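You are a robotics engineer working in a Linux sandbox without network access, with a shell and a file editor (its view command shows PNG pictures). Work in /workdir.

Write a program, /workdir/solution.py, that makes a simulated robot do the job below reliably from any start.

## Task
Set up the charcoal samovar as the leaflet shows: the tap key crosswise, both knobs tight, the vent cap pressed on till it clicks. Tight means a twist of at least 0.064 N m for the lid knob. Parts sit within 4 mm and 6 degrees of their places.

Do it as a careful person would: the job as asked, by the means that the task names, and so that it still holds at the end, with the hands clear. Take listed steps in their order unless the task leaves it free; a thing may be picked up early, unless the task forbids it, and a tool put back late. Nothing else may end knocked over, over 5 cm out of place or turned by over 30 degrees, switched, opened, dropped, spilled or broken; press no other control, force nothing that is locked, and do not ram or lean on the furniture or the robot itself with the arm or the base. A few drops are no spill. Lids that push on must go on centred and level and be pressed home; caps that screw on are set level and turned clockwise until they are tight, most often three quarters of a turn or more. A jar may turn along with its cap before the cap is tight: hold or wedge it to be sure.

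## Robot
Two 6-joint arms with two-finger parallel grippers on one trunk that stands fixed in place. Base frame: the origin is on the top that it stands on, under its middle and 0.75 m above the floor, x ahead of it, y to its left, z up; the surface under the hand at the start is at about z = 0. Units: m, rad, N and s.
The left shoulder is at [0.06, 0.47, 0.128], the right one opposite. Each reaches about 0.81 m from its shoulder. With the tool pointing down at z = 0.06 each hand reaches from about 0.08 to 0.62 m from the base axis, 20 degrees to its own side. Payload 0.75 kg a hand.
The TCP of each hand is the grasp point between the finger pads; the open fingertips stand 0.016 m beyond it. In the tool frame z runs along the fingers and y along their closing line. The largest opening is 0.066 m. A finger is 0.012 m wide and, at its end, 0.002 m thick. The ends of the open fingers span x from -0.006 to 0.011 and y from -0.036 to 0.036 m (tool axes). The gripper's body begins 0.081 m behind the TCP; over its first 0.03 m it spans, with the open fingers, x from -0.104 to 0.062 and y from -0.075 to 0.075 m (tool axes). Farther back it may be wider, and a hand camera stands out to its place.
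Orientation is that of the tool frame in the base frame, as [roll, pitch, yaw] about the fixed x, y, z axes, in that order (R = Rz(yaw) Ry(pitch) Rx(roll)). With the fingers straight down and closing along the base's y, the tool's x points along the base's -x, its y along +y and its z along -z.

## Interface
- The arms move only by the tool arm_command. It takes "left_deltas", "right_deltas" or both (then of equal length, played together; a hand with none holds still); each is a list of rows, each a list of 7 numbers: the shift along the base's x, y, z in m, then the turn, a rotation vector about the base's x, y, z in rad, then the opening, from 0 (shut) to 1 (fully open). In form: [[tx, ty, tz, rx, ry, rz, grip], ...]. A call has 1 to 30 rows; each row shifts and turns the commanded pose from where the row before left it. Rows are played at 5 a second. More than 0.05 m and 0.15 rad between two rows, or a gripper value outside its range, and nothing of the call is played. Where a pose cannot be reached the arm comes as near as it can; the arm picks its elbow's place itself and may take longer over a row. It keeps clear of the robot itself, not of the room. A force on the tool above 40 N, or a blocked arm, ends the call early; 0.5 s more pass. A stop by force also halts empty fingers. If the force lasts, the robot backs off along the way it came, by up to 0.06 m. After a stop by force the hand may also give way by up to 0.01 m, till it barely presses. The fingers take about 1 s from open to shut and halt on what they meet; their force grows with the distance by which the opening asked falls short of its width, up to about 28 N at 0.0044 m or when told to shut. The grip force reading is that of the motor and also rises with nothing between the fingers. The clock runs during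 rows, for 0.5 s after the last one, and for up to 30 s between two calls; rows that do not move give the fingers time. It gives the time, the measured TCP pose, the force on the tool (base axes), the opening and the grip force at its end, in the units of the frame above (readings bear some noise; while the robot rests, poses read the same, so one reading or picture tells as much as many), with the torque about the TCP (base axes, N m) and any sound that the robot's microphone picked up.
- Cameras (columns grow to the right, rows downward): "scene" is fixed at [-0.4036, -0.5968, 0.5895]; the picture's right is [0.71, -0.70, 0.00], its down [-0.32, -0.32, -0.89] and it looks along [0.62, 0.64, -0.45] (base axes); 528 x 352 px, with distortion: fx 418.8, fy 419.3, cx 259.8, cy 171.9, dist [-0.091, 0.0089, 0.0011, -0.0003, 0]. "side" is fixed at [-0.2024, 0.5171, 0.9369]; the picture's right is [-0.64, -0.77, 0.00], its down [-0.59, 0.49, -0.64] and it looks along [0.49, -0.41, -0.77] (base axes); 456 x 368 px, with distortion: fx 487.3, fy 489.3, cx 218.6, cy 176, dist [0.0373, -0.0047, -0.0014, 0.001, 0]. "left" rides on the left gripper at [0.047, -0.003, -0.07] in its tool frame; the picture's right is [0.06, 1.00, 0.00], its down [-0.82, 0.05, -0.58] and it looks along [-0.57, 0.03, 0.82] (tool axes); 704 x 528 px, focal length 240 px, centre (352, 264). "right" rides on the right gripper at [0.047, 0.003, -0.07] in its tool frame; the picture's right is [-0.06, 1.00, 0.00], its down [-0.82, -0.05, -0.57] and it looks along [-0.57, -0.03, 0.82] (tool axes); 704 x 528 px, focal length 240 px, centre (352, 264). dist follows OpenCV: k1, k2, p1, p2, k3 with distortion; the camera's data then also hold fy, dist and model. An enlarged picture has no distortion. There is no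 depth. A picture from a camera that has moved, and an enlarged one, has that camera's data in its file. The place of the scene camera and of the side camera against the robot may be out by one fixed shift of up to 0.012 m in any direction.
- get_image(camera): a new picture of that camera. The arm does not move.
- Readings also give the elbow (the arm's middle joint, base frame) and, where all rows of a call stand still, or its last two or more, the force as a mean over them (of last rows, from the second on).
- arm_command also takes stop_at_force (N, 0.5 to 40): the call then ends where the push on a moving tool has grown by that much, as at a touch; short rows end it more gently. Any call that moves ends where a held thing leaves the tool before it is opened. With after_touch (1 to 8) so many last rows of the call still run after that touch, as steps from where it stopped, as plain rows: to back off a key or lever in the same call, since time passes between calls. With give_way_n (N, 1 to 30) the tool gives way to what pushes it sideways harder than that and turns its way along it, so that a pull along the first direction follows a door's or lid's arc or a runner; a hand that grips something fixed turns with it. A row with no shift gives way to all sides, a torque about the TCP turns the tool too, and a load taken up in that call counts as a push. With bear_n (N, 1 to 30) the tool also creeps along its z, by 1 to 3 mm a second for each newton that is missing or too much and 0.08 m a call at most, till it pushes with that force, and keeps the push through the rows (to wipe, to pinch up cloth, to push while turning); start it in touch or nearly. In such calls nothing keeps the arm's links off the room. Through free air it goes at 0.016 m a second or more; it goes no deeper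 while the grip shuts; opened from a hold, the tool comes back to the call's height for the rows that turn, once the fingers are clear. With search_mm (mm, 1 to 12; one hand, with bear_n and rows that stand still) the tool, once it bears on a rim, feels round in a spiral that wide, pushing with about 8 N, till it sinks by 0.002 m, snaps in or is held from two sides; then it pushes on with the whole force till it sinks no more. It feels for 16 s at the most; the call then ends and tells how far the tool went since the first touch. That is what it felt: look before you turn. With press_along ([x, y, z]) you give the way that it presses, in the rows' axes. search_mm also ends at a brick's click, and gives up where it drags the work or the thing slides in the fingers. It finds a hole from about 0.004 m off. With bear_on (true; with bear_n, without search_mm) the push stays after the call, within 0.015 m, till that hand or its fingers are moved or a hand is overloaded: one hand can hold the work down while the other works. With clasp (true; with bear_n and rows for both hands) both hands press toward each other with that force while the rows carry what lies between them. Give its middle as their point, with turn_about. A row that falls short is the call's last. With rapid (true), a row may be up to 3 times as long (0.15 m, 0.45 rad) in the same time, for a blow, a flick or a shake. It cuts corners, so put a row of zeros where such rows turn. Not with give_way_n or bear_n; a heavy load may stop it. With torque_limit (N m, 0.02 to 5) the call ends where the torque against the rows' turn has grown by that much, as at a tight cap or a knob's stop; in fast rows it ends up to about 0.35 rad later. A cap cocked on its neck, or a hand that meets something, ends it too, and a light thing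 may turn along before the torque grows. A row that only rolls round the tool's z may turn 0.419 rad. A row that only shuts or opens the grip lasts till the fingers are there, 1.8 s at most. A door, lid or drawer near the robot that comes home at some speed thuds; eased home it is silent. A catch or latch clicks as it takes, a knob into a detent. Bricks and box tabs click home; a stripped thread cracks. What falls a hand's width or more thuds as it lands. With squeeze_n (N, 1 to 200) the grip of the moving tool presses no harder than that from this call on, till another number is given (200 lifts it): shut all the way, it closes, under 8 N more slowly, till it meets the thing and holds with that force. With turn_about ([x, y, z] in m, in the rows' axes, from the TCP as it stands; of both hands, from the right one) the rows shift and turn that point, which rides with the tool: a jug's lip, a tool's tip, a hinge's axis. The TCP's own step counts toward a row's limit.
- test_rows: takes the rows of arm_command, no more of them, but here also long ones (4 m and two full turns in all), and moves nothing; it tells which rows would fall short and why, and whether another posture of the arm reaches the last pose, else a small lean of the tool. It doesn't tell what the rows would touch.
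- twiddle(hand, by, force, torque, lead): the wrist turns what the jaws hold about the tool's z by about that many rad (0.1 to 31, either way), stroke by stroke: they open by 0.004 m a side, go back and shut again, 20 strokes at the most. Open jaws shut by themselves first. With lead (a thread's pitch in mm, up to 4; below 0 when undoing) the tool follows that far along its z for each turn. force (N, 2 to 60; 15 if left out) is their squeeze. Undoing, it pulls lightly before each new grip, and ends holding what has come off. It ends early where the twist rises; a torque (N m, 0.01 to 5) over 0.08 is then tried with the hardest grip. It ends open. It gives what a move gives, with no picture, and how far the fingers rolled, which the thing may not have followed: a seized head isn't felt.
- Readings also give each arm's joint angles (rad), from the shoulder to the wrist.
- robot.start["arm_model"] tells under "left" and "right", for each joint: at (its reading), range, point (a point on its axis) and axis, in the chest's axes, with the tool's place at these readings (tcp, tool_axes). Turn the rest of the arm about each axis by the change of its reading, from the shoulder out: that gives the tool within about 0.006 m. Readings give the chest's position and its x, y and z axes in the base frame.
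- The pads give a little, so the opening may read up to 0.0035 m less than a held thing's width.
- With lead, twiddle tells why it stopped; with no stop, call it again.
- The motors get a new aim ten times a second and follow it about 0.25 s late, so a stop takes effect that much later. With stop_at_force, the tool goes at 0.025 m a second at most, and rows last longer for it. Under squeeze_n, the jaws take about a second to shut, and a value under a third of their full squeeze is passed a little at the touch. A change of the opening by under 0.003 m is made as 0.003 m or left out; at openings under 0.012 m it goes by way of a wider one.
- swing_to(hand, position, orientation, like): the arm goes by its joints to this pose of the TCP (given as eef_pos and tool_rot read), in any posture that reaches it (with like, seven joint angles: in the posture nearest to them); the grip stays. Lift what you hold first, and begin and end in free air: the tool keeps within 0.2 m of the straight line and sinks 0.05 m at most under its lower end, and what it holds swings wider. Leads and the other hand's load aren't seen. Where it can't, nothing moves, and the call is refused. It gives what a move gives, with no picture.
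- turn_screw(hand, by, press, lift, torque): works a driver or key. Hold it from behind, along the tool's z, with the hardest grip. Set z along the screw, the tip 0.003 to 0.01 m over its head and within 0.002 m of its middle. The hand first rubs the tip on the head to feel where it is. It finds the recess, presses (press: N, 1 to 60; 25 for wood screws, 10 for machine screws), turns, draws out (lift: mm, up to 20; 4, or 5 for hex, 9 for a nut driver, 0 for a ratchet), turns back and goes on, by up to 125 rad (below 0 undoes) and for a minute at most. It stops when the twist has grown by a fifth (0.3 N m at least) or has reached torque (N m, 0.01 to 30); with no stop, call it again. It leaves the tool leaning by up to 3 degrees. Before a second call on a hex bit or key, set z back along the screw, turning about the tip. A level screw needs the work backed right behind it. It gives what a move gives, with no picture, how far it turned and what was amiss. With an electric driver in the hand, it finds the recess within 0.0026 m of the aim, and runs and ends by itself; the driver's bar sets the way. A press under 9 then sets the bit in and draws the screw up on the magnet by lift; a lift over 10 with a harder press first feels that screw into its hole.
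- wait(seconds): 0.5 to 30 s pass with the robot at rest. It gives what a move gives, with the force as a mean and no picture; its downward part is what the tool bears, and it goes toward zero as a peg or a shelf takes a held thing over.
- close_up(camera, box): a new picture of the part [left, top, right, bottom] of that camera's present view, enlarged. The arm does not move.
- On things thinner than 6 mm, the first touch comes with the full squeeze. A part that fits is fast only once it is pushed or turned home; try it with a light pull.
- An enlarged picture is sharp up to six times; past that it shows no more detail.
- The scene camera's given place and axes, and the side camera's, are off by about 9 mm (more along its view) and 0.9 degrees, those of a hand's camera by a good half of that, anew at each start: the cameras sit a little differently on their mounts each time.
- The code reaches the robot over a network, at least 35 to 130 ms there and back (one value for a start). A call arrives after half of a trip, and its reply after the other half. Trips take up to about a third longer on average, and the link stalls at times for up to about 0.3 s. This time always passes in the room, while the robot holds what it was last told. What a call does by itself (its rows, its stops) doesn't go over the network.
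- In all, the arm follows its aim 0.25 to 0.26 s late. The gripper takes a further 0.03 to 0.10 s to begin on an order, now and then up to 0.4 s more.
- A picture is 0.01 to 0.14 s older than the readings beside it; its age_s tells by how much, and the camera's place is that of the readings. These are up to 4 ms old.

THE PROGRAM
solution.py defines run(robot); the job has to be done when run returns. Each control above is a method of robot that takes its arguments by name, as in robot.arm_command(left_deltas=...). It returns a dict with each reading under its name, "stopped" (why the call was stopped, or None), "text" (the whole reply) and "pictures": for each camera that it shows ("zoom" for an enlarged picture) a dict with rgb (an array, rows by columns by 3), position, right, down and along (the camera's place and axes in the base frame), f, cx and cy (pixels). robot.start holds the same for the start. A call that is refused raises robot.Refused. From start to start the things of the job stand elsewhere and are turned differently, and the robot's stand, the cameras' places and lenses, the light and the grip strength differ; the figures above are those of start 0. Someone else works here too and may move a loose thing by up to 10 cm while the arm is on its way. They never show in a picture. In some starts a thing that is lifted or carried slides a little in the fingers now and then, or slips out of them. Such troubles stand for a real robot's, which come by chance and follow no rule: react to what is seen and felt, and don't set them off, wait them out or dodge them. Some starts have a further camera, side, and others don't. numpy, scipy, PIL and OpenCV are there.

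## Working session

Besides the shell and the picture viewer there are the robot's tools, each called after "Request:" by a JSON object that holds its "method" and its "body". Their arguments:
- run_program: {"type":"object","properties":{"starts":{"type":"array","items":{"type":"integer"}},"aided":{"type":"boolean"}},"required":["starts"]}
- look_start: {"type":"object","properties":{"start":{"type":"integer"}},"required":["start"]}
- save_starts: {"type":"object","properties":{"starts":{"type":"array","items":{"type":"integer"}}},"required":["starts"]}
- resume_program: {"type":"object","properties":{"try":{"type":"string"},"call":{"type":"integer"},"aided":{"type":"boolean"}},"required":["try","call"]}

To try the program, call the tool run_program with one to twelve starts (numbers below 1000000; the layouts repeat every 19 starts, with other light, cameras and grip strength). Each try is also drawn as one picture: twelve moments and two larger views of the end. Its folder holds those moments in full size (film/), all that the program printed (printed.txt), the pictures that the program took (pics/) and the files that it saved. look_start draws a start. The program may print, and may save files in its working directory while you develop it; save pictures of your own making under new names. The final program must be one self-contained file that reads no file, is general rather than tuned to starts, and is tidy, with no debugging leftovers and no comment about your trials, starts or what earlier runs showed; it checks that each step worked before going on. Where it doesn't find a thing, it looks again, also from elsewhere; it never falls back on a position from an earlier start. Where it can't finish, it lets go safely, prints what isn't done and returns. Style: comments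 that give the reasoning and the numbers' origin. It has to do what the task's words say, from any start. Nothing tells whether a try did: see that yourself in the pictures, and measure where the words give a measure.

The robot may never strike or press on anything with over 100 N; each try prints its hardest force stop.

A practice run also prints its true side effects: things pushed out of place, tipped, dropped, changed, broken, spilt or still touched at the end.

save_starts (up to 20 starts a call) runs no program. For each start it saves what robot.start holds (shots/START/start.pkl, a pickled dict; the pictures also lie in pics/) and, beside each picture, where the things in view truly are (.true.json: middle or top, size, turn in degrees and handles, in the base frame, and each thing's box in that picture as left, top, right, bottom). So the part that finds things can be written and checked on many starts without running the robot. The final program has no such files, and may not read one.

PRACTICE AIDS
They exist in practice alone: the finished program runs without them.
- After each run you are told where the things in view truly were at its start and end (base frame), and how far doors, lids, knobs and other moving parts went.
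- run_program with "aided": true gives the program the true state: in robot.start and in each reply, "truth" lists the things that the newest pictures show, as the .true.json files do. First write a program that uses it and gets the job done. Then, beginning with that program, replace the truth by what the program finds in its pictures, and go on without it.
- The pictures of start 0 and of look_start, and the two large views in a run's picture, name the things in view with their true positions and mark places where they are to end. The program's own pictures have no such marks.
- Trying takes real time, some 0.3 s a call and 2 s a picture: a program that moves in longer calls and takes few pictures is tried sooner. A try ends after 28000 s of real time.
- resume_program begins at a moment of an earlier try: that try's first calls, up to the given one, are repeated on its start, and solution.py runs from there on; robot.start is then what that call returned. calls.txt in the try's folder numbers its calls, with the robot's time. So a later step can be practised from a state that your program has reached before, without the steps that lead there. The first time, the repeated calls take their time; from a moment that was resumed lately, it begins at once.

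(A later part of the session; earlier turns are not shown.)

```bash
cd /workdir; cat src/d_motion.py src/f_world.py
```

```text
# ---------------------------------------------------------------- moving the arms

class Body:
    """Sends motions to the robot and keeps track of what its motors were told."""

    def __init__(self, robot):
        self.robot = robot
        self.arms = [Arm(name, robot.start) for name in ("left", "right")]
        self.reply = robot.start
        self.clicked = False

    def other(self, arm):
        return self.arms[arm is self.arms[0]]

    def call(self, control, **arguments):
        self.reply = getattr(self.robot, control)(**arguments)
        for arm in self.arms:
            arm.read(self.reply)
        self.clicked |= any(sound in self.reply["text"].partition("heard:")[2] for sound in ("snap", "click"))
        return self.reply

    def sync(self, arm):
        """Rows only add to a commanded pose that is never reported. Set it outright (in free air)."""
        T = arm.nominal(arm.aim)
        with contextlib.suppress(self.robot.Refused):
            self.call("swing_to", hand=arm.name, position=T[:3, 3].tolist(),
                      orientation=Rotation.from_matrix(T[:3, :3]).as_euler("xyz").tolist(),
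                      like=np.insert(arm.aim * arm.signs, 2, 0).tolist())
            arm.sure = True

    def play(self, arm, aims, rest=0, test=False, **options):
        """Play one row for each set of joint aims, then rest for so many rows. Tells what stopped it, if anything."""
        aims = np.vstack([arm.aim, *aims, *[aims[-1]] * rest])
        for aim, spare in zip(aims[1:], leeway(arm, aims[1:], arm.gap)):
            if spare < 0:  # the robot would fall short of this one, so it gives way, straight off the trunk
                out = unit(arm.nominal(aim)[:3, 3] * [1, 1, 0])
                aim += np.linalg.solve(arm.jacobian(aim), np.r_[-1.2 * spare * out, 0, 0, 0])
        poses = arm.nominal(aims)
        rows = np.c_[between(poses[:-1], poses[1:]).round(9), np.full(len(aims) - 1, arm.opening)]
        for first in range(0, len(rows), 30):
            deltas = {arm.name + "_deltas": rows[first:first + 30].tolist()}
            if test and "fall short" in (verdict := self.robot.test_rows(**deltas)["text"]):
                return verdict
            reply = self.call("arm_command", **deltas, **options)
            arm.aim = aims[min(first + 30, len(rows))]
            # Sag and friction leave a joint up to 0.1 rad off its aim.
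            astray = "out of reach" in reply["text"] or abs(arm.q - arm.aim).max() > 0.2
            if reply["stopped"] or astray:
                arm.aim, arm.slack, arm.sure = arm.q.copy(), np.zeros(6), False
                return reply["stopped"] or "it fell short"
        return None

    def insist(self, arm, aims, rest=2, **options):
        stopped = self.play(arm, aims, rest, **options)
        if stopped:
            raise Trouble(f"the {arm.name} arm was stopped: {stopped}")

    def follow(self, arm, path):
        """Go straight, in joint space, from corner to corner of the path, at 0.15 m/s or 0.65 rad/s."""
        if not arm.sure:
            self.sync(arm)
        aims = []
        for a, b in zip([arm.q, *path], path):
            poses = arm.nominal(np.linspace(a, b, 31))
            steps = np.linalg.norm(between(poses[:-1], poses[1:]).reshape(-1, 2, 3), axis=2)
            clock = np.r_[0, np.cumsum((steps / [0.03, 0.13]).max(1).clip(abs(b - a).max() / 30 / 0.15 + 1e-9))]
            shares = np.interp(np.linspace(0, clock[-1], int(clock[-1]) + 2), clock, np.linspace(0, 1, 31))
            # The first row takes up the friction. With the last, repeated, it lets the arm catch up at a corner.
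            aims += [arm.lead(a + share * (b - a), np.sign(b - a)) for share in [*shares, 1]]
        self.insist(arm, aims, rest=1, test=True)
        arm.slack = np.sign(b - a)

    def step(self, arm, step, rows):
        """Move the joints by this much. One that turns back first has its friction band to cross."""
        arm.gauge()
        before, band = arm.q, arm.band(arm.q)
        cross = 0.85 * np.where(step != 0, np.sign(step) - arm.slack, 0) * band
        self.insist(arm, arm.aim + cross + np.linspace(0, 1, rows + 1)[1:, None] * step)
        went = arm.q - before
        arm.slack = np.where(abs(went) > 1.5e-3, np.sign(went), (arm.slack + (cross + step - went) / band).clip(-1, 1))

    def nudge(self, arm, goal, tip, slop, lax=np.zeros(3)):
        """A small step that brings the tip (a pose in the tool frame) nearer to where the goal puts it.

        Every joint that moves adds its own scatter, so only those move that are worth it, and
        none if all is as good as the slop (sideways, in height, in angle) asks. Tells if any did.
        Scatter along the direction lax counts little.
        """
        arm.gauge()
        weight = 1 / np.repeat(slop, (2, 1, 3))
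        miss = between(arm.tool() @ tip, goal @ tip) * weight
        J, band = arm.jacobian(arm.q + arm.errors[:6], tip) * weight[:, None], arm.band(arm.q)
        harm = np.vstack([J[:3] - 0.8 * np.outer(lax, lax) @ J[:3], J[3:]])

        def cost(step):
            # A joint's aim comes in steps of 1.5 mrad, and its band is known to about a seventh.
            scatter = (step != 0) * (1.2e-3 + 0.15 * abs(np.sign(step) - arm.slack) * band + 0.04 * abs(step))
            return ((miss - J @ step) ** 2).sum() + ((harm * scatter) ** 2).sum()

        damping = np.diag(0.1 ** -2 + 0.07 ** 2 * (harm ** 2).sum(0))
        steps = [np.linalg.solve((J * some).T @ (J * some) + damping, (J * some).T @ miss)
                 for some in itertools.product((0, 1), repeat=6)]
        step = min(steps, key=cost)
        if cost(step) > cost(steps[0]) - 1:
            return False
        self.step(arm, step, 1 + int(abs(step).max() / 0.015))
        return True

    def settle(self, arm, goal, tip=np.eye(4), within=0.4 * MM):
        """Come to rest at the goal: first in angle, since turning upsets the place, then in place.

        Where the arm is too unsteady for that, it asks less and less, so as to end on a good step.
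        """
        for slop in np.array([(3 * MM, 3 * MM, 0.4 * DEG), (within, 2 * within, 0.4 * DEG)]):
            for tries in range(16):
                if not self.nudge(arm, goal, tip, slop * 1.2 ** max(0, tries - 3)):
                    break

    def glide(self, arm, goal, tip=np.eye(4), stride=0.012, last=2 * MM):
        """Go straight to the tool pose goal in ever shorter steps. Tells if it got there."""
        first = arm.tool() @ tip
        way = between(first, goal @ tip)
        scale = np.array([1, 1, 1, 0.1, 0.1, 0.1])  # a turn counts as its arc at 0.1 m
        length = np.linalg.norm(way * scale)
        done, stalls = 0.0, 0
        while done < length - 0.7 * last:
            if not stalls:
                easy = arm.aim
            ahead = min(length, done + (2 * MM if stalls else np.clip(0.5 * (length - done), last, stride)))
            pose = moved(first, way * ahead / length) @ inv(tip)
            q = arm.solve(pose, spare=0.05)
            if not np.isfinite(q).all():
                return False
            if ahead - done > 4 * MM:
                self.step(arm, np.where(abs(q - arm.q) > 2e-3, q - arm.q, 0), 1 + int((ahead - done) / (6 * MM)))
            else:
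                self.nudge(arm, pose, tip, (0.4 * MM, 0.4 * MM, 0.3 * DEG), way[:3] / length)
            now = (between(first, arm.tool() @ tip) * scale) @ (way * scale) / length
            trace('   glide', ahead * 1e3, now * 1e3, between(pose @ tip, arm.tool() @ tip) * 1e3, arm.slack)
            stalls = stalls + 1 if now - done < 0.25 * (ahead - done) else 0
            done = now
            if stalls == 4 or (stalls and arm.force > 25):
                self.insist(arm, [easy])  # don't go on leaning on what is in the way
                return False
        return True

    def roll(self, arm, angle, pace, **options):
        """Turn only the last joint, to this angle, by pace (rad) a row. Tells what stopped it, if anything."""
        aims = np.tile(arm.aim, (int(abs(angle - arm.aim[5]) / pace) + 2, 1))
        aims[:, 5] = np.linspace(arm.aim[5], angle, len(aims))
        arm.slack[5] = np.sign(angle - arm.aim[5])
        return self.play(arm, aims[1:], rest=1, **options)

    def bear(self, arm, force):
        """Push down by this much more (N): the joints are springs, so each aim moves by its share of the load."""
        self.insist(arm, [arm.aim - force * arm.jacobian(arm.q)[2] / arm.STIFFNESS])

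    def grip(self, arm, gap):
        """Open to this gap, or shut (0); the gap that came of it."""
        arm.opening = float(min(gap / FULL_GAP, 1))
        self.play(arm, [arm.aim], rest=2, squeeze_n=28)
        return arm.gap


# ---------------------------------------------------------------- keeping clear of things

class World:
    """Where things are, as last seen, and ways for an arm between them."""

    ROOM = 0.019  # kept free on the way: a moving arm strays from its line by up to half of this
    FAR = 0.025   # greater distances aren't worked out

    def __init__(self, arms):
        self.arms = arms
        self.things = {}
        self.floor = 0.0
        self.tried = []  # the tool poses at which parts have been reached for
        self.random = np.random.default_rng(0)

    def scene(self, *without):
        """All that stands about or is held, except the things with these names."""
        held = [arm.held.at(arm.tool() @ arm.held.pose) for arm in self.arms if arm.held]
        return [thing for thing in [*self.things.values(), *held] if thing.name not in without]

    def imagine(self, *things):
        """The world as it would be with these things there."""
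        twin = copy.copy(self)
        twin.things = {**self.things, **{thing.name: thing for thing in things}}
        return twin

    def blinds(self, *without):
        """All that can block a view of the other things."""
        return self.scene("board", *without) + [TRUNK] + [ARM_FOOT.at(shift(a.shoulder)) for a in self.arms]

    def loose(self, *without):
        """The parts that still lie about, except those with these names."""
        return [thing for thing in self.scene(*without) if thing.grips and thing.middle[2] < self.floor + 0.1]

    def clearance(self, arm, qs, gap=None, held=None, without=(), alone=False, graze=0):
        """For each posture, how far the arm and what it holds stay from everything else.

        What a light touch can't upset counts as graze farther off.
        """
        qs = np.atleast_2d(qs)
        result = np.full(len(qs), -1.0)
        valid = np.flatnonzero(np.isfinite(qs).all(1))
        for first in range(0, len(valid), 200):
            some = valid[first:first + 200]
            result[some] = self.room(arm, qs[some], arm.gap if gap is None else gap, held, without, alone, graze)
        return result

    def room(self, arm, qs, gap, held, without, alone, graze):
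        elbow, wrist, tool = (arm.base(arm.errors) @ T for T in arm.chain(qs + arm.errors[:6]))
        fine = [finger_points(gap)]
        if held:
            fine.append(apply(held.pose, held.skin(max(4 * MM, held.radius / 8))))
        hand = np.vstack([*fine, PALM_POINTS]) @ tool[:, :3, :3].transpose(0, 2, 1) + tool[:, None, :3, 3]
        elbow, wrist = elbow[:, None, :3, 3], wrist[:, None, :3, 3]
        share = np.linspace(0, 1, 10)[:, None]
        links = np.hstack([elbow + share * (wrist - elbow), elbow + 0.45 * share * (arm.shoulder - elbow)])
        other = self.arms[arm is self.arms[0]]
        obstacles = [(thing, -graze * (thing.name in (BOARD.name, STAND.name, TRUNK.name)))
                     for thing in [*self.scene(*without, arm.held and arm.held.name), TRUNK]]
        obstacles += [(ARM_FOOT.at(shift(a.shoulder)), 0.01) for a in self.arms]
        if not alone:
            obstacles += [(thing, 0.02) for thing in arm_things(other, other.q, other.gap)]
        least = np.full(len(qs), self.FAR)
        # Fingers are drawn exactly, the palm only by its edges and the links by their axes.
        count = sum(map(len, fine))
        for points, pad in ((hand[:, :count], 0), (hand[:, count:], 0.008), (links, 0.045)):
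            flat = points.reshape(-1, 3)
            low, high = flat.T.copy().min(1), flat.T.copy().max(1)
            room = flat[:, 2] - self.floor + graze
            for thing, extra in obstacles:
                limit = self.FAR + pad + extra
                if np.linalg.norm(np.clip(thing.middle, low, high) - thing.middle) < thing.radius + limit:
                    room = np.minimum(room, thing.distance(flat, limit) - extra)
            least = np.minimum(least, room.reshape(len(qs), -1).min(1) - pad)
        # The hand keeps off its own forearm. If it has drifted nearer than that, it may still leave.
        return np.where(arm.fold(qs) > min(0.04, arm.fold(arm.q) - 2 * MM), least, -1.0)

    def route(self, arm, goal):
        """Corners of a clear joint-space way to the goal: straight, over the top, or by a search."""
        ends = np.array([arm.q, goal])
        tight = self.clearance(arm, ends, held=arm.held) - 1.5 * MM
        upright = np.cos(30 * DEG)  # the teapot isn't tipped further than this

        def clear(a, b):
            qs = np.linspace(a, b, int(abs(b - a) @ [45, 45, 40, 15, 18, 9]) + 2)
            # Near a tight end the way need only grow roomier.
            need = (tight + 0.04 * np.linalg.norm(qs[:, None] - ends, axis=2)).min(1).clip(max=self.ROOM)
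            if arm.held and arm.held.name == POT.name and (arm.tool(qs) @ arm.held.pose)[:, 2, 2].min() < upright:
                return False
            return all((self.clearance(arm, qs[k::3], held=arm.held) >= need[k::3]).all() for k in range(3))

        def shortened(path):
            for last in range(len(path) - 1, 1, -1):
                if clear(path[0], path[last]):
                    return [path[last]] + shortened(path[last:])
            return [path[1]] + shortened(path[1:]) if len(path) > 1 else []

        if clear(*ends):
            return [goal]
        for height in (0.12, 0.2, 0.3, 0.36, 0.42):
            raised = [arm.solve(shift(0, 0, max(height - T[2, 3], 0)) @ T) for T in arm.tool(ends)]
            path = [ends[0], *[q for q in raised if np.isfinite(q).all()], goal]
            if all(clear(a, b) for a, b in zip(path, path[1:])):
                return shortened(path)
        trees = [[[ends[0]]], [[goal]]]  # each branch is a whole way from its root
        for attempt in range(600):
            grown, far = trees[attempt % 2], trees[1 - attempt % 2]
            q = self.random.normal(ends[0] + self.random.random() * (goal - ends[0]), 0.5).clip(arm.low, arm.high)
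            branch = min(grown, key=lambda way: np.linalg.norm(way[-1] - q))
            q = branch[-1] + (q - branch[-1]) * min(1, self.random.uniform(0.1, 0.6) / np.linalg.norm(q - branch[-1]))
            if clear(branch[-1], q):
                grown.append(branch + [q])
                meets = min(far, key=lambda way: np.linalg.norm(way[-1] - q))
                if clear(q, meets[-1]):
                    path = grown[-1] + meets[::-1]
                    return shortened(path[::-1] if attempt % 2 else path)
        raise Trouble(f"the {arm.name} arm has no clear way")
```

```bash
cd /workdir; cat src/e_vision.py
```

```text
# ---------------------------------------------------------------- pictures

class View:
    """A picture from a hand's camera, with the joint angles that it was taken at."""

    def __init__(self, arm, other, picture):
        self.arm, self.rgb = arm, picture["rgb"]
        self.focal, self.centre = picture["f"], np.array([picture["cx"], picture["cy"]]) - 0.5
        stated = np.eye(4)
        stated[:3] = np.transpose([picture[key] for key in ("right", "down", "along", "position")])
        self.q = arm.refined(arm.q, stated, Arm.CAMERA[arm.name])
        self.postures = [(arm, self.q, arm.gap), (other, other.q, other.gap)]
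        self.smooth = cv2.GaussianBlur(self.rgb, (0, 0), 0.8)
        self.place()

    def place(self):
        self.pose = self.arm.tool(self.q) @ self.arm.mount()
        self.eye = self.pose[:3, 3]
        self.arms = [thing for posture in self.postures for thing in arm_things(*posture)]

    def shift(self, T):
        """Correct the camera's pose by this motion."""
        self.pose = T @ self.pose
        self.eye = self.pose[:3, 3]

    def project(self, points):
        """Pixels, and pixels to a metre there."""
        local = (points - self.eye) @ self.pose[:3, :3]
        scale = self.focal / np.maximum(local[..., 2], 1e-3)
        return self.centre + local[..., :2] * scale[..., None], scale

    def shows(self, pixels, border=3):
        return ((pixels > border) & (pixels < np.array(self.rgb.shape[1::-1]) - 1 - border)).all(-1)

    def sees(self, points, things):
        """Which points are in the picture and not behind a thing or an arm?"""
        seen = self.shows(self.project(points)[0])
        for thing, margin in [(t, -0.3 * MM) for t in things] + [(t, 1.5 * MM) for t in self.arms]:
            if seen.any():
                seen[seen] = ~thing.hides(points[seen], self.eye, margin)
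        return seen

    def tint(self, colour):
        """How well each pixel has this colour, 0 to 1. Ratios of channels don't change with shade."""
        red, green, blue = np.moveaxis(np.log(self.smooth + np.float32(8)) - self.arm.cast, 2, 0)
        if colour == BRASS:  # green over blue is 0.5 to 1 on brass, 0.3 on the board
            margin = np.minimum(green - blue - 0.42, 0.75 - red + green)
        elif colour == RED:  # red over green is 1 and more on the teapot, 0.4 on the board
            margin = np.minimum(red - green - 0.62, 0.3 - green + blue)
        else:
            margin = np.minimum(0.19 - np.hypot(red - green, green - blue), 0.5 * (np.log(115) - green))
        return np.clip(0.5 + margin / 0.16, 0, 1).astype(np.float32)

    def cover(self, things):
        """A picture that is 0 where these things or the arms are, and 1 elsewhere."""
        free = np.ones(self.rgb.shape[:2], np.uint8)
        for thing in [*things, *self.arms]:
            for piece in [piece for solid in thing.solids for piece in solid.pieces()]:
                pixels, scale = self.project(apply(thing.pose, piece))
                ahead = scale < self.focal / 0.004
                if ahead.sum() > 2:
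                    cv2.fillConvexPoly(free, cv2.convexHull(pixels[ahead].clip(-2e4, 2e4).astype(np.int32)), 0)
        return cv2.erode(free, np.ones((3, 3)), iterations=int(self.focal / 120)).astype(np.float32)


def wide_pixels(camera, points):
    """Where points lie in the whole picture of a hand camera with this pose (or these poses)."""
    local = (points - camera[..., None, :3, 3]) @ camera[..., :3, :3]
    return [352, 264] + 240 * local[..., :2] / np.maximum(local[..., 2:], 1e-3)


def in_sight(points, camera, things):
    """Which of the points would a hand camera with this pose see past these things?"""
    seen = (abs(wide_pixels(camera, points) - [352, 264]) < [340, 250]).all(1)
    for thing in things:
        if seen.any():
            seen[seen] = ~thing.hides(points[seen], camera[:3, 3], 0)
    return seen


def sample(image, pixels):
    """The image's values at an array of pixels (rows, columns, 2)."""
    return cv2.remap(image, pixels.astype(np.float32), None, cv2.INTER_LINEAR, borderMode=cv2.BORDER_REPLICATE)


def matches(views):
    """Rays to the same feature from two views: both views' numbers and both rays, as arrays."""
    sift, features = cv2.SIFT_create(1200, contrastThreshold=0.03), []
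    for view in views:
        keys, codes = sift.detectAndCompute(cv2.cvtColor(view.rgb, cv2.COLOR_RGB2GRAY), None)
        pixels = cv2.KeyPoint_convert(keys) - 0.25  # SIFT's doubled first octave shifts them by this
        features.append((np.c_[(pixels - view.centre) / view.focal, np.ones(len(keys))],
                         np.sqrt(codes / codes.sum(1, keepdims=True))))
    found = []
    for i, j in itertools.combinations(range(len(views)), 2):
        likeness = features[i][1] @ features[j][1].T
        each, best = np.arange(len(likeness)), likeness.argmax(1)
        first = likeness[each, best]
        good = first >= likeness.max(0)[best]
        likeness[each, best] = 0
        good &= 1 - first < 0.6 * (1 - likeness.max(1))  # Lowe's ratio test, squared
        a, b = features[i][0][good], features[j][0][best[good]]
        stays = np.linalg.norm(a - b, axis=1) < 0.015  # the hand's own fingers
        found.append(np.c_[np.tile([i, j], (len(a), 1)), a, b][~stays])
    found = np.vstack(found)
    return found[:, 0].astype(int), found[:, 1].astype(int), found[:, 2:5], found[:, 5:]


def calibrate(arms, views):
    """Find the joints' zeros and the cameras' mounts at which matched rays meet.

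    The motors' readings are off by degrees, but by the same in every posture. Returns the
    points where the rays met.
    """
    i, j, a, b = matches(views)
    owner, q = np.array([arms.index(v.arm) for v in views]), np.array([v.q for v in views])
    # How far each error is expected to go, from the data sheet. It settles what rays can't show.
    expected = np.tile([1.5 * DEG, 0.5 * DEG, 0.5 * DEG] + [4 * DEG] * 3 + [5 * MM] * 3 + [0.4 * DEG] * 3
                       + [1 * MM] * 3 + [0.2 * DEG] * 2, 2)

    def rays(errors):
        poses = np.zeros((len(views), 4, 4))
        for k, (arm, own) in enumerate(zip(arms, errors.reshape(2, -1))):
            poses[owner == k] = arm.tool(q[owner == k], own) @ arm.mount(own)
        R, eye = poses[:, :3, :3], poses[:, :3, 3]
        u, v = np.einsum("nij,nj->ni", R[i], a), np.einsum("nij,nj->ni", R[j], b)
        across = np.cross(eye[i] - eye[j], v), np.cross(eye[i] - eye[j], u)
        slope = [np.einsum("nij,ni->nj", R[k][:, :, :2], c) for k, c in zip((i, j), across)]
        miss = views[0].focal * (u * across[0]).sum(1) / np.linalg.norm(np.hstack(slope), axis=1)
        return miss, eye[i], unit(u), eye[j], unit(v)

    errors = np.concatenate([arm.errors for arm in arms])
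    for scale in (20, 10, 5, 3, 2, 1, 1, 0.6, 0.6, 0.4, 0.4, 0.4, 0.4):
        miss = rays(errors)[0]
        J = np.transpose([rays(errors + step)[0] - miss for step in np.eye(len(errors)) * 1e-6]) / 1e-6
        # Neighbouring matches share their errors, so each counts as a tenth of a measurement.
        weight = 0.1 / (scale ** 2 + miss ** 2) * (abs(miss) < 5 * scale)
        errors = errors - np.linalg.solve(J.T * weight @ J + np.diag(expected ** -2.0),
                                          J.T @ (weight * miss) + errors / expected ** 2)
    for arm, own in zip(arms, errors.reshape(2, -1)):
        arm.errors = own
        # The fingers, low in every picture, are grey: they tell the camera's colour cast.
        grey = np.log(np.median([v.smooth[400:460, 150:200] for v in views if v.arm is arm], (0, 1, 2)) + 8)
        arm.cast = grey - grey.mean()
    for view in views:
        view.place()
    miss, p, u, r, v = rays(errors)
    normal = np.cross(u, v)
    square = (normal ** 2).sum(1) + 1e-12
    reach = (np.cross(r - p, v) * normal).sum(1) / square
    good = (abs(miss) < 0.7) & (square > np.sin(8 * DEG) ** 2) & (reach > 0)
    return (p + reach[:, None] * u)[good]


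# ---------------------------------------------------------------- fitting a shape to its edges

FIXED = 1e-5  # as a doubt: this stays as it is
SURE = 0.48  # a part's mean agreement is 0.55 to 0.85 where it is, and under 0.4 on anything else


def clearest(thing, views, others, count):
    """Those views that show the thing largest and most whole."""
    points = apply(thing.pose, thing.skin(thing.radius / 2))
    return sorted(views, key=lambda v: -v.sees(points, others).mean() * v.project(thing.middle)[1])[:count]


def outline(thing, view, others, spacing, solids=None):
    """Points and directions of those edges of the thing that the view should show."""
    eye = apply(inv(thing.pose), view.eye)
    points, ways = map(np.vstack, zip(*[solid.edges(eye, spacing) for solid in solids or thing.solids]))
    points, ways = apply(thing.pose, points), ways @ thing.pose[:3, :3].T
    seen = view.sees(points, [thing, *others])
    return points[seen], ways[seen]


def edge_clues(thing, view, others, reach, solids=None):
    """Search across each edge of the thing that the view should show for edges in the picture.

    Returns, for each point on an edge, how a shift and turn of the thing moves it across the
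    edge, and the offsets (both in metres at the thing) and strengths of the picture's edges.
    """
    points, ways = outline(thing, view, others, np.clip(thing.radius / 22, 1 * MM, 4 * MM), solids)
    if not len(points):
        return np.zeros((0, 6)), np.zeros((0, 4)), np.zeros((0, 4)), 1.0
    across = unit(np.cross(points - view.eye, ways))
    pixels = view.project(points)[0]
    along = unit(view.project(points + 1e-4 * ways)[0] - pixels)
    normal = along[:, ::-1] * [1, -1]
    scale = ((view.project(points + 1e-4 * across)[0] - pixels) * normal).sum(1) / 1e-4
    half = int(np.clip(reach * np.median(abs(scale)), 3, 40)) + 2
    steps = np.arange(-half, half + 1.0)
    line = pixels[:, None] + steps[:, None] * normal[:, None]
    colour = sum(sample(view.smooth, line + k * along[:, None]).astype(np.float32) for k in (-1.5, 0, 1.5)) / 3
    contrast = np.linalg.norm(colour[:, 2:] - colour[:, :-2], axis=2) / (colour[:, 1:-1].mean(2) + 40)
    left, middle, right = contrast[:, :-2], contrast[:, 1:-1], contrast[:, 2:]
    peak = (middle > left) & (middle >= right) & view.shows(line[:, 2:-2], 0)
    offset = steps[2:-2] + 0.5 * (left - right) / np.minimum(left - 2 * middle + right, -1e-6)
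    # The grain gives contrasts of up to 0.03; from 0.2 on an edge is as sure as it gets.
    strength = np.where(peak, np.clip((middle - 0.03) / 0.17, 0, 1) ** 0.5, 0)
    best = np.argsort(-strength * np.exp(-(steps[2:-2] / half) ** 2), 1)[:, :4]
    return (np.c_[across, np.cross(points - thing.middle, across)],
            np.take_along_axis(offset, best, 1) / scale[:, None], np.take_along_axis(strength, best, 1),
            1 / np.median(abs(scale)))


def agreement(thing, views, others, solids=None, blur=0.4 * MM):
    """For each point on the thing's edges, 0 to 1: do the pictures have an edge there?"""
    result = [np.zeros(3)]  # a thing that is hardly seen is not confirmed
    for view in views:
        _, offset, strength, pixel = edge_clues(thing, view, others, 2 * blur, solids)
        result.append((strength * np.exp(-0.5 * (offset / max(blur, 0.7 * pixel)) ** 2)).max(1))
    return np.concatenate(result)


def fit(thing, views, others=(), reaches=(4, 2, 1), solids=None, doubt=(10 * MM, 15 * DEG, 15 * DEG)):
    """The thing, moved so that its edges lie on the pictures'.

    reaches: how far to search, round by round (mm). doubt: how unsure its place, tilt and yaw are.
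    """
    first = thing
    prior = np.repeat(doubt, (3, 2, 1)) ** -2.0
    for reach in np.array(reaches) * MM:
        clues = [edge_clues(thing, view, others, reach, solids) for view in views]
        J, offset, strength = (np.vstack([clue[k] for clue in clues]) for k in range(3))
        pixel = np.concatenate([np.full(len(clue[0]), clue[3]) for clue in clues])
        gone = between(first.pose @ shift(first.centre), thing.pose @ shift(thing.centre))
        step = np.zeros(6)
        for share in (0.6, 0.5, 0.4, 0.35, 0.3, 0.25, 0.25, 0.25):
            blur = np.maximum(share * reach, 0.6 * pixel)
            miss = offset - (J @ step)[:, None]
            belief = strength * np.exp(-0.5 * (miss / blur[:, None]) ** 2)
            belief /= (belief.sum(1, keepdims=True) + 0.2) * blur[:, None] ** 2 * 10
            step += np.linalg.solve(J.T * belief.sum(1) @ J + np.diag(prior),
                                    J.T @ (belief * miss).sum(1) - prior * (gone + step))
        thing = thing.at(moved(thing.pose @ shift(thing.centre), step) @ shift(-thing.centre))
    return thing


def spun(thing, views, others):
    """The thing, turned about its axis to where its handles, studs and the like are seen."""
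    def merit(twin, blur):
        return (agreement(twin, views, others, twin.solids[1:], blur) - 0.3).sum()

    best = max([thing.at(thing.pose @ T) for T in about(2, np.arange(0, 360, 4) * DEG)],
               key=lambda twin: merit(twin, 1.5 * MM))
    # Pairs of studs and handles look the same half a turn on; only a close fit tells which it is.
    return max([fit(best.at(best.pose @ about(2, angle)), views, others, (3, 2, 1.5, 1)) for angle in (0, np.pi)],
               key=lambda twin: merit(twin, 0.5 * MM))


def edge_maps(view, zoom):
    """The picture, shrunk, as eight maps: is there an edge near here that runs this way?"""
    small = cv2.resize(view.rgb, None, fx=zoom, fy=zoom, interpolation=cv2.INTER_AREA).astype(np.float32)
    small = cv2.GaussianBlur(small, (0, 0), 0.5)
    x, y = (cv2.Sobel(small, -1, *order) / 4 / (small.mean(2, keepdims=True) + 40) for order in ((1, 0), (0, 1)))
    square = (x * x + y * y).sum(2) + 1e-9
    strength = np.clip((np.sqrt(square) - 0.06) / 0.2, 0, 1)
    maps = [strength * (((y * np.cos(angle) - x * np.sin(angle)) ** 2).sum(2) / square) ** 4
            for angle in np.arange(8) * np.pi / 8]
    return np.array([cv2.GaussianBlur(cv2.dilate(m.astype(np.float32), np.ones((3, 3))), (0, 0), 1) for m in maps])


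def search(guesses, views, others, span):
    """Slide each guess by up to span (x, y, z) to where its edges match best; best first."""
    thing = guesses[0]
    cell = np.clip(thing.radius / 30, 0.5 * MM, 2.5 * MM)
    shifts = np.array(list(itertools.product(*[np.arange(-s, s + cell, 1.5 * cell) for s in span])))
    scores = np.zeros((len(guesses), len(shifts)))
    for view in views:
        centre, scale = view.project(thing.middle)
        zoom = min(1, 1 / (scale * cell))
        offsets = np.rint((view.project(thing.middle + shifts)[0] - centre) * zoom).astype(int).clip(-70, 70)
        reach = abs(offsets).max() + 1
        maps = np.pad(edge_maps(view, zoom), [(0, 0), (reach, reach + 1), (reach, reach + 1)])
        windows = np.lib.stride_tricks.sliding_window_view(maps, (2 * reach + 1,) * 2, (1, 2))
        for score, guess in zip(scores, guesses):
            points, ways = outline(guess, view, others, 5 * cell)
            pixels = view.project(points)[0]
            along = view.project(points + 1e-4 * ways)[0] - pixels
            way = np.rint(np.arctan2(along[:, 1], along[:, 0]) * 8 / np.pi).astype(int) % 8
            column, row = ((pixels + 0.5) * zoom).astype(int).T
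            total = windows[way, row, column].sum(0) / (len(way) + 5)
            score += total[offsets[:, 1] + reach, offsets[:, 0] + reach]
    return [guesses[k].at(shift(shifts[scores[k].argmax()]) @ guesses[k].pose) for k in np.argsort(-scores.max(1))]


def ways_to_lie(thing, place, floor):
    """The thing on the floor at this place (x, y), in each way that it may have come to rest."""
    skin, guesses = thing.skin(thing.radius / 6), []
    for tilt in thing.tilts:
        count = 36 if abs(np.sin(tilt)) > 0.5 or not (thing.round or tilt) else 8 if abs(np.sin(tilt)) > 0.1 else 1
        for yaw in np.arange(count) * 2 * np.pi / count:
            T = about(2, yaw) @ about(1, tilt) @ shift(-thing.centre)
            guesses.append(thing.at(shift(*place, floor - apply(T, skin)[:, 2].min()) @ T))
    return guesses


def recognise(guesses, views, others, span, spin=True):
    """The best fit that one of the guesses leads to, and how well the pictures agree with it."""
    best, merit = guesses[0], 0
    for guess in search(guesses, views, others, span)[:5]:
        thing = fit(guess, views, others, [*np.array([2.5, 1.6, 1]) * np.clip(guess.radius / 0.025, 1, 2.5), 1.5, 1])
        score = agreement(thing, views, others).mean()
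        if score > merit:
            best, merit = thing, score
        if merit > 0.7:
            break
    if spin and len(best.solids) > 2:
        best = spun(best, views, others)
    return best, agreement(best, views, others).mean()


# ---------------------------------------------------------------- finding a part by its colour

class Votes:
    """A grid of cells, each with the share of the views in which it has a colour."""

    def __init__(self, views, colour, others, low, high, cell):
        self.low, self.cell = np.array(low), cell
        grid = np.stack(np.meshgrid(*map(np.arange, low, high, [cell] * 3), indexing="ij"), -1)
        flat = grid.astype(np.float32).reshape(len(grid), -1, 3)
        total = 0
        for view in views:
            free = view.cover(others)
            pixels, scale = view.project(flat)
            total = total + (scale < view.focal / 0.02)[..., None] * cv2.remap(
                np.dstack([view.tint(colour) * free, free]), pixels.astype(np.float32), None, cv2.INTER_LINEAR)
        votes, seen = np.moveaxis(total.reshape(*grid.shape[:3], 2), -1, 0)
        # A cell that few views show is neither surely filled nor surely empty.
        doubt = min(0.7, 0.1 * len(views))
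        self.surely = (votes / (seen + doubt)) ** 2
        self.maybe = ((votes + doubt) / (seen + doubt)) ** 2

    def cells(self, points):
        index = np.rint((points - self.low) / self.cell).astype(int).clip(0, np.array(self.surely.shape) - 1)
        return tuple(np.moveaxis(index, -1, 0))

    def peaks(self, radius, count):
        """The middles (x, y) of the strongest patches of about this radius."""
        size = 0.4 * radius / self.cell
        flat = (cv2.GaussianBlur(self.surely.max(2).astype(np.float32), (0, 0), size)
                - 0.5 * cv2.GaussianBlur(self.maybe.max(2).astype(np.float32), (0, 0), 3 * size))
        tops = np.argwhere(flat >= cv2.dilate(flat, np.ones((int(4 * size) | 1,) * 2)))
        return self.low[:2] + self.cell * tops[np.argsort(-flat[tuple(tops.T)])[:count]]

    def guess(self, thing, place, floor):
        """How well the thing, lying at its best near this place, fills the cells, and the thing so."""
        random = np.random.default_rng(0)
        skin = random.permutation(thing.skin(thing.radius / 10))[:150]
        shell = thing.centre + random.uniform(-1, 1, (6000, 3)) * (thing.radius + 4 * self.cell)
        apart = thing.at(np.eye(4)).distance(shell)
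        shell = shell[(apart > 1.5 * self.cell) & (apart < 4 * self.cell)][:150]
        steps = np.arange(-4, 5) * max(0.08 * thing.radius, self.cell)
        shifts = np.array(list(itertools.product(place[0] + steps, place[1] + steps,
                                                 floor + np.array([0, 4, 8]) * MM)))[:, None]
        found = []
        for tilt in thing.tilts:
            for yaw in [0] if thing.round and abs(np.sin(tilt)) < 0.1 else np.arange(0, 360, 30) * DEG:
                T = about(2, yaw) @ about(1, tilt) @ shift(-thing.centre)
                T = shift(0, 0, -apply(T, skin)[:, 2].min()) @ T
                outside = apply(T, shell)
                score = (self.surely[self.cells(apply(T, skin) + shifts)].mean(1)
                         - self.maybe[self.cells(outside[outside[:, 2] > 0] + shifts)].mean(1))
                found.append((score.max(), thing.at(shift(shifts[score.argmax(), 0]) @ T, rough=True)))
        return max(found, key=lambda guess: guess[0])


def leaning_board(points):
    """The leaflet: the steep plane on which most of the points lie, as a slab down to the table."""
    points = points[(abs(points - [0.4, 0, 0.17]) < [0.4, 0.65, 0.14]).all(1)]
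    random, best = np.random.default_rng(0), points[:0]
    for a, b, c in random.choice(points, (300, 3)) if len(points) else []:
        normal = unit(np.cross(b - a, c - a))
        on = points[abs((points - a) @ normal) < 3 * MM]
        if 0.01 < abs(normal[2]) < 0.7 and len(on) > len(best):
            best, facing = on, normal * np.sign(normal[2])
    if len(best) < 40:
        return None
    across = unit(np.cross(UP, facing))
    rise, middle = np.cross(facing, across), best.mean(0)
    ends = np.percentile((best - middle) @ across, [1, 99]) + [-0.03, 0.03]  # its margins are blank
    top = np.percentile(best[:, 2], 99) + 0.025
    face = np.array([middle + end * across + (z - middle[2]) / rise[2] * rise for end in ends for z in (0, top)])
    return Thing("leaflet", [Hull(np.vstack([face, face * [1, 1, 0] - 0.07 * facing * [1, 1, 0]]) / MM)])
```

```bash
cd /workdir; cat src/g_eyes.py; cat dev/devlib.py
```

```text
# ---------------------------------------------------------------- looking

def framed(things):
    """Points round these things, with a margin, for a close-up to show."""
    points = np.vstack([apply(thing.pose, thing.skin(thing.radius / 3)) for thing in things])
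    out = points - points.mean(0)
    return points + 0.3 * out + 0.008 * unit(out)


class Eyes:
    """Takes pictures with the hand cameras and keeps the world up to date."""

    # Postures of the left arm (the right one's are their mirror images) that show every spot of the
    # table at least four times and bend each joint enough to tell its error from the others'.
    SURVEY = np.array([
        [-1.57, 0.25, 1.09, 0.71, 1.72, -1.29], [-0.73, 0.16, 1.23, -0.75, 1.77, -1.32],
        [-0.85, 0.27, 0.91, 0.42, 1.94, -1.88], [-1.13, -0.68, 1.70, -0.20, 1.65, -1.78],
        [0.05, -0.25, 1.41, -0.29, 1.98, -1.64], [0.16, -0.65, 2.52, -0.94, 1.53, -1.24],
        [-1.40, -0.75, 2.22, 0.09, 1.69, -0.17], [-1.67, -0.01, 1.52, 0.09, 1.97, 0.28],
        [-1.69, 0.02, 1.80, 0.14, 1.56, 1.77], [-1.50, 0.19, 1.18, 0.71, 1.61, 1.62],
        [-1.48, -0.74, 1.88, 0.46, 1.79, 1.35], [-0.01, 0.06, 1.30, -0.84, 1.97, 1.40],
        [0.17, -0.44, 2.39, -0.90, 1.81, 1.79], [-0.13, -0.72, 2.60, -0.88, 0.92, 1.73]])
    REST = np.array([-0.3, -0.7, 1.85, 0, 1.75, 0])  # folded up beside its foot, out of the way

    def __init__(self, body, world):
        self.body, self.world = body, world

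    def go(self, arm, q):
        self.body.follow(arm, self.world.route(arm, q))

    def park(self, arm):
        q = self.REST * arm.mirror
        if abs(arm.q - q).max() > 0.1:
            self.go(arm, q)

    def nearer(self, point):
        return min(self.body.arms, key=lambda arm: np.linalg.norm(arm.shoulder - point))

    def picture(self, arm, points=None):
        """The whole view of the arm's camera, or a close-up of these points."""
        if points is None:
            picture = self.body.robot.get_image(camera=arm.name)["pictures"][arm.name]
        else:
            pixels = wide_pixels(arm.tool() @ arm.mount(), points)
            low, high = pixels.min(0), pixels.max(0)
            # A sixth of the picture's width is as far as enlarging helps.
            half = np.array([4, 3]) * np.clip(((high - low) / [8, 6]).max(), 14.75, 88)
            middle = np.clip((low + high) / 2, half, [704, 528] - half)
            picture = self.body.robot.close_up(
                camera=arm.name, box=[*map(float, middle - half), *map(float, middle + half)])["pictures"]["zoom"]
        return View(arm, self.body.other(arm), picture)

    def viewpoint(self, arm, points, rise, earlier=()):
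        """A posture from which the arm's camera sees these points well.

        It looks down at about the angle rise, and from as far round from the earlier views as it
        can. Returns how good it is and the posture.
        """
        random, count = self.world.random, 4000
        middle = (points.min(0) + points.max(0)) / 2
        nearest = max(0.13, 2.2 * np.linalg.norm(points - middle, axis=1).max())
        away = nearest + random.uniform(0, 0.16, count)
        slope = np.clip(rise + random.normal(0, 12 * DEG, count), 0, 88 * DEG)
        ways = around(np.cos(slope), random.uniform(-np.pi, np.pi, count), np.sin(slope))
        # The fingers fill the lower half of the picture, so aim with a spot in the upper half.
        cameras = (about(2, np.arctan2(ways[:, 1], ways[:, 0])) @ about(1, -np.pi / 2 - slope)
                   @ about(2, random.uniform(-np.pi, np.pi, count))
                   @ about(0, -random.uniform(14, 32, count) * DEG) @ about(1, random.uniform(-25, 25, count) * DEG))
        cameras[:, :3, 3] = middle + away[:, None] * ways
        tools = cameras @ inv(arm.mount())
        qs = arm.solve(tools)
        # The calibration holds best with the hand pointing down, as in the survey.
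        cost = ((away - nearest) / 0.15 + abs(slope - rise) / (30 * DEG) + 0.1 * abs(qs - arm.q).sum(1)
                + 1.5 * np.maximum(0, tools[:, 2, 2] + 0.7) + arm.strain(qs))
        for view in earlier:
            cost += 2.5 * (ways @ unit(view.eye - middle)) ** 4
        order = np.argsort(cost)[:min(400, np.isfinite(cost).sum())]
        things = self.world.scene(arm.held and arm.held.name)
        other = self.body.other(arm)
        best = (np.inf, None)
        for some in np.array_split(order, 16):
            if len(some) and cost[some[0]] < best[0]:
                for k in some[self.world.clearance(arm, qs[some], held=arm.held) > 0.024]:
                    if cost[k] < best[0]:
                        blocking = things + arm_things(arm, qs[k], arm.gap)[:2] + arm_things(other, other.q, other.gap)
                        seen = in_sight(points, cameras[k], blocking)
                        best = min(best, (cost[k] + 5 * (1 - seen.mean()), qs[k]), key=lambda pair: pair[0])
        return best

    def look(self, things, rises, arms, earlier=()):
        """Close-ups of these things from several sides."""
        views = list(earlier)
        points = np.vstack([apply(t.pose, t.skin(t.radius / 3)) for t in things])
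        for rise in rises:
            (_, q), arm = min([(self.viewpoint(arm, points, rise * DEG, views), arm) for arm in arms],
                              key=lambda choice: choice[0][0])
            if q is not None:
                self.go(arm, q)
                views.append(self.picture(arm, framed(things)))
        return views[len(earlier):]

    def look_round(self, thing, rises):
        """Close-ups of a thing by the nearer hand, with the other out of the way."""
        arm = self.nearer(thing.middle)
        self.park(self.body.other(arm))
        return self.look([thing], rises, [arm])

    def survey(self, postures=SURVEY):
        views = []
        for arm in self.body.arms:
            self.park(self.body.other(arm))
            for q in postures * arm.mirror:
                if self.world.clearance(arm, q)[0] > 0.01:
                    self.go(arm, q)
                    views.append(self.picture(arm))
        return views

    def take_stock(self, parts):
        """Calibrate the arms, then find the leaflet, the samovar, the board and these parts."""
        world, arms = self.world, self.body.arms
        # Till something is known, stay out of the room that the job's things could take up.
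        world.things = {"unknown": Thing("unknown", [
            block((140, 800), (-250, 250), (0, 255)), block((340, 800), (-600, 600), (0, 265)),
            block((-100, 800), (-350, 350), (0, 100)), block((150, 800), (-600, 600), (0, 100))])}
        views = self.survey()
        self.park(arms[1])
        leaflet = leaning_board(calibrate(arms, views))
        world.things = {leaflet.name: leaflet} if leaflet else {}
        samovar = self.spot(SAMOVAR, views)
        board = BOARD.at(samovar.pose @ shift(-0.035, 0, 0))
        board = fit(board, views, [samovar, *world.blinds()], (20, 12, 6, 3, 2))
        level = shift(*board.pose[:2, 3], samovar.pose[2, 3]) @ about(2, yaw_of(board.pose))
        world.floor = level[2, 3] - 0.008
        for thing in (samovar, BOARD.at(level), STAND.at(level)):
            world.things[thing.name] = thing
        for part in parts:
            world.things[part.name] = self.sightings(part, views)[0]
        for part in sorted(parts, key=lambda part: -world.things[part.name].middle[1]):
            self.find(part.name)

    def spot(self, samovar, views):
        """The samovar, wherever these views of the table show it. Only its brass stands higher than 0.1 m."""
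        others = self.world.blinds(samovar.name)
        place = Votes(views, BRASS, others, (0, -0.4, 0.1), (0.6, 0.4, 0.26), 0.008).peaks(0.075, 1)[0]
        samovar = samovar.at(shift(*place, 0.008))
        views = clearest(samovar, views, others, 8)
        samovar = fit(samovar, views, others, (25, 18, 12, 8, 5, 3), samovar.solids[:1], (15 * MM, 1 * DEG, 1 * DEG))
        samovar = spun(samovar, views[:5], others)
        if agreement(samovar, views, others, blur=0.8 * MM).mean() < 0.35:
            raise Trouble("the samovar isn't to be seen")
        return samovar.at(levelled(samovar.pose, samovar.centre))

    def sightings(self, part, views):
        """Where the part's colour shows in these views apart from what is known; likeliest first."""
        floor = self.world.floor
        votes = Votes(views, part.colour, self.world.blinds(part.name, STAND.name), (-0.1, -0.5, floor),
                      (0.65, 0.5, floor + 2 * part.centre[2] + 0.03), np.clip(part.radius / 12, 3 * MM, 10 * MM))
        guesses = [votes.guess(part, place, floor) for place in votes.peaks(part.radius, 5)]
        return [thing for _, thing in sorted(guesses, key=lambda guess: -guess[0])]

    def inspect(self, guess):
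        """The part, exactly, if it lies about where it is guessed to."""
        world = self.world
        world.things[guess.name] = guess
        views = self.look_round(guess, (70, 45, 45))
        span = 0.012 + 0.2 * guess.radius
        ground = max(world.floor + 0.005, apply(guess.pose, guess.skin(0.005))[:, 2].min() - 0.004)
        guesses = [guess, *ways_to_lie(guess, guess.middle[:2], ground)]
        thing, merit = recognise(guesses, views, world.blinds(guess.name), (span, span, 0.007))
        log(' inspect', thing.name, thing.middle * 1e3, tilt_of(thing.pose) / DEG, merit)
        return thing if merit > SURE else None

    def locate(self, guesses, base, views, spin=False):
        """A part and how sure that is, measured against the thing (named) that it sits on or is to go on.

        Each picture is first shifted so that it agrees on that thing, so the arms' errors drop out.
        The first guess is the likely one.
        """
        world, part = self.world, guesses[0]
        if base != BOARD.name:
            others = [*world.blinds(base, part.name), part]
            tilt = FIXED if base == SAMOVAR.name else 1 * DEG
            anchor = fit(world.things[base], views, others, (4, 3, 2, 1.2), doubt=(2 * MM, tilt, 1 * DEG))
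            for view in views:
                there = fit(anchor, [view], others, (1.5, 1), doubt=(0.7 * MM, FIXED, FIXED))
                view.shift(anchor.pose @ inv(there.pose))
            log(' base', base, between(world.things[base].pose, anchor.pose) * 1e3, agreement(anchor, views, others).mean())
            if agreement(anchor, views, others).mean() < 0.37:
                keep(views, [anchor])
                raise Trouble(f"the {base} is no longer where it was")
            world.things[base] = anchor
        seen, merit = part, 0
        for some in (guesses[:1], guesses):
            if merit < 0.55:
                found = recognise(some, views, world.blinds(part.name), (0.009, 0.009, 0.007), spin)
                seen, merit = max((seen, merit), found, key=lambda pair: pair[1])
        log(' locate', part.name, between(part.pose, seen.pose) * 1e3, merit)
        keep(views, [world.things[base], seen])
        return seen, merit

    def review(self):
        """Look at the samovar again in case it was pushed. What sits on it has gone with it."""
        world = self.world
        old = world.things[SAMOVAR.name]
        views, others = self.look_round(old, (35, 35, 35)), world.blinds(old.name)
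        new = search([old], views, others, (0.03, 0.03, 0))[0]
        new = fit(new, views, others, (8, 5, 3, 2, 1.2), doubt=(10 * MM, FIXED, 15 * DEG))
        log('review', between(old.pose, new.pose) * 1e3, agreement(new, views, others).mean())
        keep(views, [new])
        if agreement(new, views, others).mean() < 0.33:
            new = self.spot(old, self.survey())
        for thing in list(world.things.values()):
            if thing is old or (thing.grips and thing.middle[2] > world.floor + 0.1):
                world.things[thing.name] = thing.at(new.pose @ inv(old.pose) @ thing.pose)

    def find(self, name):
        """Look closely at a part; if it isn't where it was, look for it everywhere."""
        world = self.world
        last = world.things[name]
        thing = self.inspect(last)
        for _ in range(2):
            if not thing:
                guesses = self.sightings(last, self.survey())
                thing = next(filter(None, map(self.inspect, guesses[:3])), None)
        if not thing:
            raise Trouble(f"the {name} isn't to be seen")
        world.things[name] = thing
        return thing

    def recount(self, *without):
        """Someone may have moved a part, even into a hand's way. Find again any that isn't seen in its place."""
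        parts = self.world.loose(*without)
        views = self.survey(self.SURVEY[3:4]) if parts else []
        for part in parts:
            # In whole views the agreement is over 0.4 where a part is, and up to 0.3 beside it.
            log(' recount', part.name, agreement(part, views, self.world.blinds(part.name), blur=1 * MM).mean()) if agreement(part, views, self.world.blinds(part.name), blur=1 * MM).mean() < 0.42 else 0  # DEV
            if agreement(part, views, self.world.blinds(part.name), blur=1 * MM).mean() < 0.37:
                self.find(part.name)
import glob
for _f in sorted(glob.glob('/workdir/src/*.py')): exec(compile(open(_f).read(),_f,'exec'))
np.set_printoptions(precision=2,suppress=True,linewidth=200)
import pickle,os,sys,time
def save_views(views,path):
    pickle.dump([dict(arm=v.arm.name,rgb=v.rgb,focal=v.focal,centre=v.centre,q=v.q,post=[(a.name,q,g) for a,q,g in v.postures],errors={a.name:a.errors for a,_,_ in v.postures}) for v in views],open(path,'wb'))
def load_views(path,s=0):
    st=pickle.load(open(f'/workdir/shots/{s%19}/start.pkl','rb')); A={n:Arm(n,st) for n in('left','right')}; out=[]
    for d in pickle.load(open(path,'rb')):
        for n in A: A[n].errors=d['errors'][n]
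        v=View.__new__(View); v.arm=A[d['arm']]; v.rgb,v.focal,v.centre,v.q=d['rgb'],d['focal'],d['centre'],d['q']; v.postures=[(A[n],q,g) for n,q,g in d['post']]
        v.smooth=cv2.GaussianBlur(v.rgb,(0,0),.8); v.place(); out.append(v)
    return list(A.values()),out
def truth(s):
    import json
    T={}
    for f in glob.glob(f'/workdir/shots/{s%19}/pics/*.true.json'):
        d=json.load(open(f))
        for t in (d if isinstance(d,list) else d['things']): T[(t['name'],tuple(t['centre']))]=t
    return list(T.values())
def recast(arms,views):
    for arm in arms:
        grey=np.log(np.median([v.smooth[400:460,150:200] for v in views if v.arm is arm],(0,1,2))+8); arm.cast=grey-grey.mean()
NAMES={'samovar':'charcoal samovar','tap key':'tap key','ring lid':'ring lid','knob':'lid knob','vent cap':'steam vent cap','crown':'samovar crown','teapot':'small teapot','teapot lid':'small teapot lid'}
def versus(t,T,off=0):
    n=NAMES[t.name.replace('left ','').replace('right ','').replace('second ','').replace('first ','')]; sk=t.skin(.003); c=apply(t.pose,(sk.min(0)+sk.max(0))/2)-off
    b=min([x for x in T if x['name']==n],key=lambda x:np.linalg.norm(x['centre']-c)); return (c-b['centre'])*1e3,round(tilt_of(t.pose)/DEG),b['tilt'],round(wrap(yaw_of(t.pose)-(b['yaw']+90)*DEG)/DEG)
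PARTS=dict(lid=LID,crown=CROWN,pot=POT,potlid=POT_LID,key=KEY,knob1=KNOB,knob2=KNOB,cap=CAP,samovar=SAMOVAR,board=BOARD)
PROTO={t.name:t for t in (SAMOVAR,BOARD,STAND,KEY,LID,KNOB,CAP,CROWN,POT,POT_LID)}
def proto(n): return PROTO['knob' if 'knob' in n else n]
def log(*a): print(*[np.round(x,1) if isinstance(x,np.ndarray) else round(float(x),2) if isinstance(x,(float,np.floating)) else x for x in a],flush=True)
TRACE=[0]
def trace(*a):
    if TRACE[0]: log(*a)
_K=[0]
def keep(views,things):
    _K[0]+=1; save_views(views,f'k{_K[0]}.pkl'); pickle.dump(([(t.name,t.pose) for t in things],[v.pose for v in views]),open(f'k{_K[0]}t.pkl','wb'))
class Counting:
    def __init__(s,robot,start=None,n=0): s._r=robot; s.start=start or robot.start; s.n=n; s.Refused=robot.Refused
    def __getattr__(s,k):
        f=getattr(s._r,k)
        def g(**a):
            r=f(**a); s.n+=1
            if k not in('close_up','get_image','test_rows'):
                if 'out of reach' in r['text']: print('   #',s.n,[l for l in r['text'].split('\n') if 'out of reach' in l])
                t=' | '.join(l for l in r.get('text','').split('chest axes')[-1].split('\n')[1:] if 'so far' not in l)
                if t and 'twist' not in t and 'torque' not in t: print('   #',s.n,k,t[:160].replace('\n',' | '),flush=True)
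            return r
        return g
def joined(l): return [('knob' if s.radius>.016 else 'vent cap',s.at[:3,3]) for s in l.solids[4:]] if l else []
def save(b,w,tag,**extra):
    pickle.dump(dict(n=b.robot.n,start={k:v for k,v in b.robot.start.items() if k!='pictures'},floor=w.floor,things={n:t.pose for n,t in w.things.items() if n!='leaflet'},solids={n:w.things[n].solids for n in ('ring lid','samovar') if n in w.things},
      leaflet=np.vstack(w.things['leaflet'].solids[0].ends) if 'leaflet' in w.things else None,extra=extra,
      arms=[{**{k:getattr(a,k) for k in('errors','cast','q','gap','aim','slack','opening','sure')},'held':a.held and (a.held.name,a.held.pose)} for a in b.arms]),open(tag+'.state','wb')); print('saved',tag,'at call',b.robot.n,'t',b.reply['time_s'],flush=True)
def restore(robot,path):
    d=pickle.load(open(path,'rb')); b=Body(Counting(robot,d['start'],d['n']) if robot else type('R',(),dict(start=d['start']))); w=World(b.arms); w.floor=d['floor']
    for a,x in zip(b.arms,d['arms']):
        for k,v in x.items(): setattr(a,k,v)
        if a.held: a.held=proto(a.held[0]).at(a.held[1],a.held[0])
    w.things={n:proto(n).at(p,n) for n,p in d['things'].items()}
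    for n,o in d.get('joined',[]): l=w.things['ring lid']; w.things['ring lid']=l.joined(PROTO[n].at(l.pose@shift(o)))
    for n,so in d.get('solids',{}).items(): t=w.things[n]; w.things[n]=Thing(n,so,t.colour,t.tilts/DEG,t.grips,t.symmetry).at(t.pose)
    if d['leaflet'] is not None: w.things['leaflet']=Thing('leaflet',[Hull(d['leaflet']/MM)])
    return b,w,d['extra']
def pic_views(run,nums,arms,gap=.066):
    """views rebuilt from a run's pictures (other arm taken as parked)"""
    import json
    from PIL import Image
    out=[]
    for n in nums:
        f=glob.glob(f'{run}/pics/{n:03d}_*.png')[0]; d=json.load(open(f[:-3]+'json')); d=d.get('camera',d) if isinstance(d.get('camera'),dict) else d
        p=dict(d,rgb=np.array(Image.open(f).convert('RGB'))); C=np.eye(4); C[:3]=np.transpose([p[k] for k in("right","down","along","position")])
        name=[x for x in('left','right') if x in os.path.basename(f) or x==d.get('of') or x==d.get('camera') or x in str(d.get('name',''))]
        best=None
        for a in arms:
            if name and a.name not in name: continue
            z=copy.copy(a); z.errors=np.zeros(17); z.low=z.low-.19; z.high=z.high+.06; q=z.solve(C@inv(Arm.CAMERA[a.name]))
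            if np.isfinite(q).all() and (best is None or np.linalg.norm(a.shoulder-C[:3,3])<np.linalg.norm(best[0].shoulder-C[:3,3])): best=(a,q)
        a,q=best; o=arms[a is arms[0]]; a.q=q; a.gap=gap; o.q=Eyes.REST*o.mirror; out.append(View(a,o,p))
    return out
def pic_numbers(run,kind): return sorted(int(os.path.basename(f)[:3]) for k in kind for f in glob.glob(f'{run}/pics/*_{k}.png') if not os.path.basename(f).startswith('000'))

def captruth(b):
    if 'truth' not in b.reply: return ''
    T=b.robot.get_image(camera='scene')['truth']
    return [(t['name'][-3:],[round(x*1e3) for x in t['centre']],t['tilt']) for t in T if t['name'] in('steam vent cap','charcoal samovar')]

LOGFILE=1
import builtins
def print(*a,**k):
    with open('log.txt','a') as f: builtins.print(*a,file=f)
    if str(a[0]).startswith(('Mishap','Not done')) or 'run' not in sys._getframe(0).f_globals.get('_IN',''): builtins.print(*[str(x)[:150] for x in a] if 'run' in globals().get('_IN','') else a,flush=True)
_run=run
def run(robot):
    globals()['_IN']='run'; _run(robot)
```

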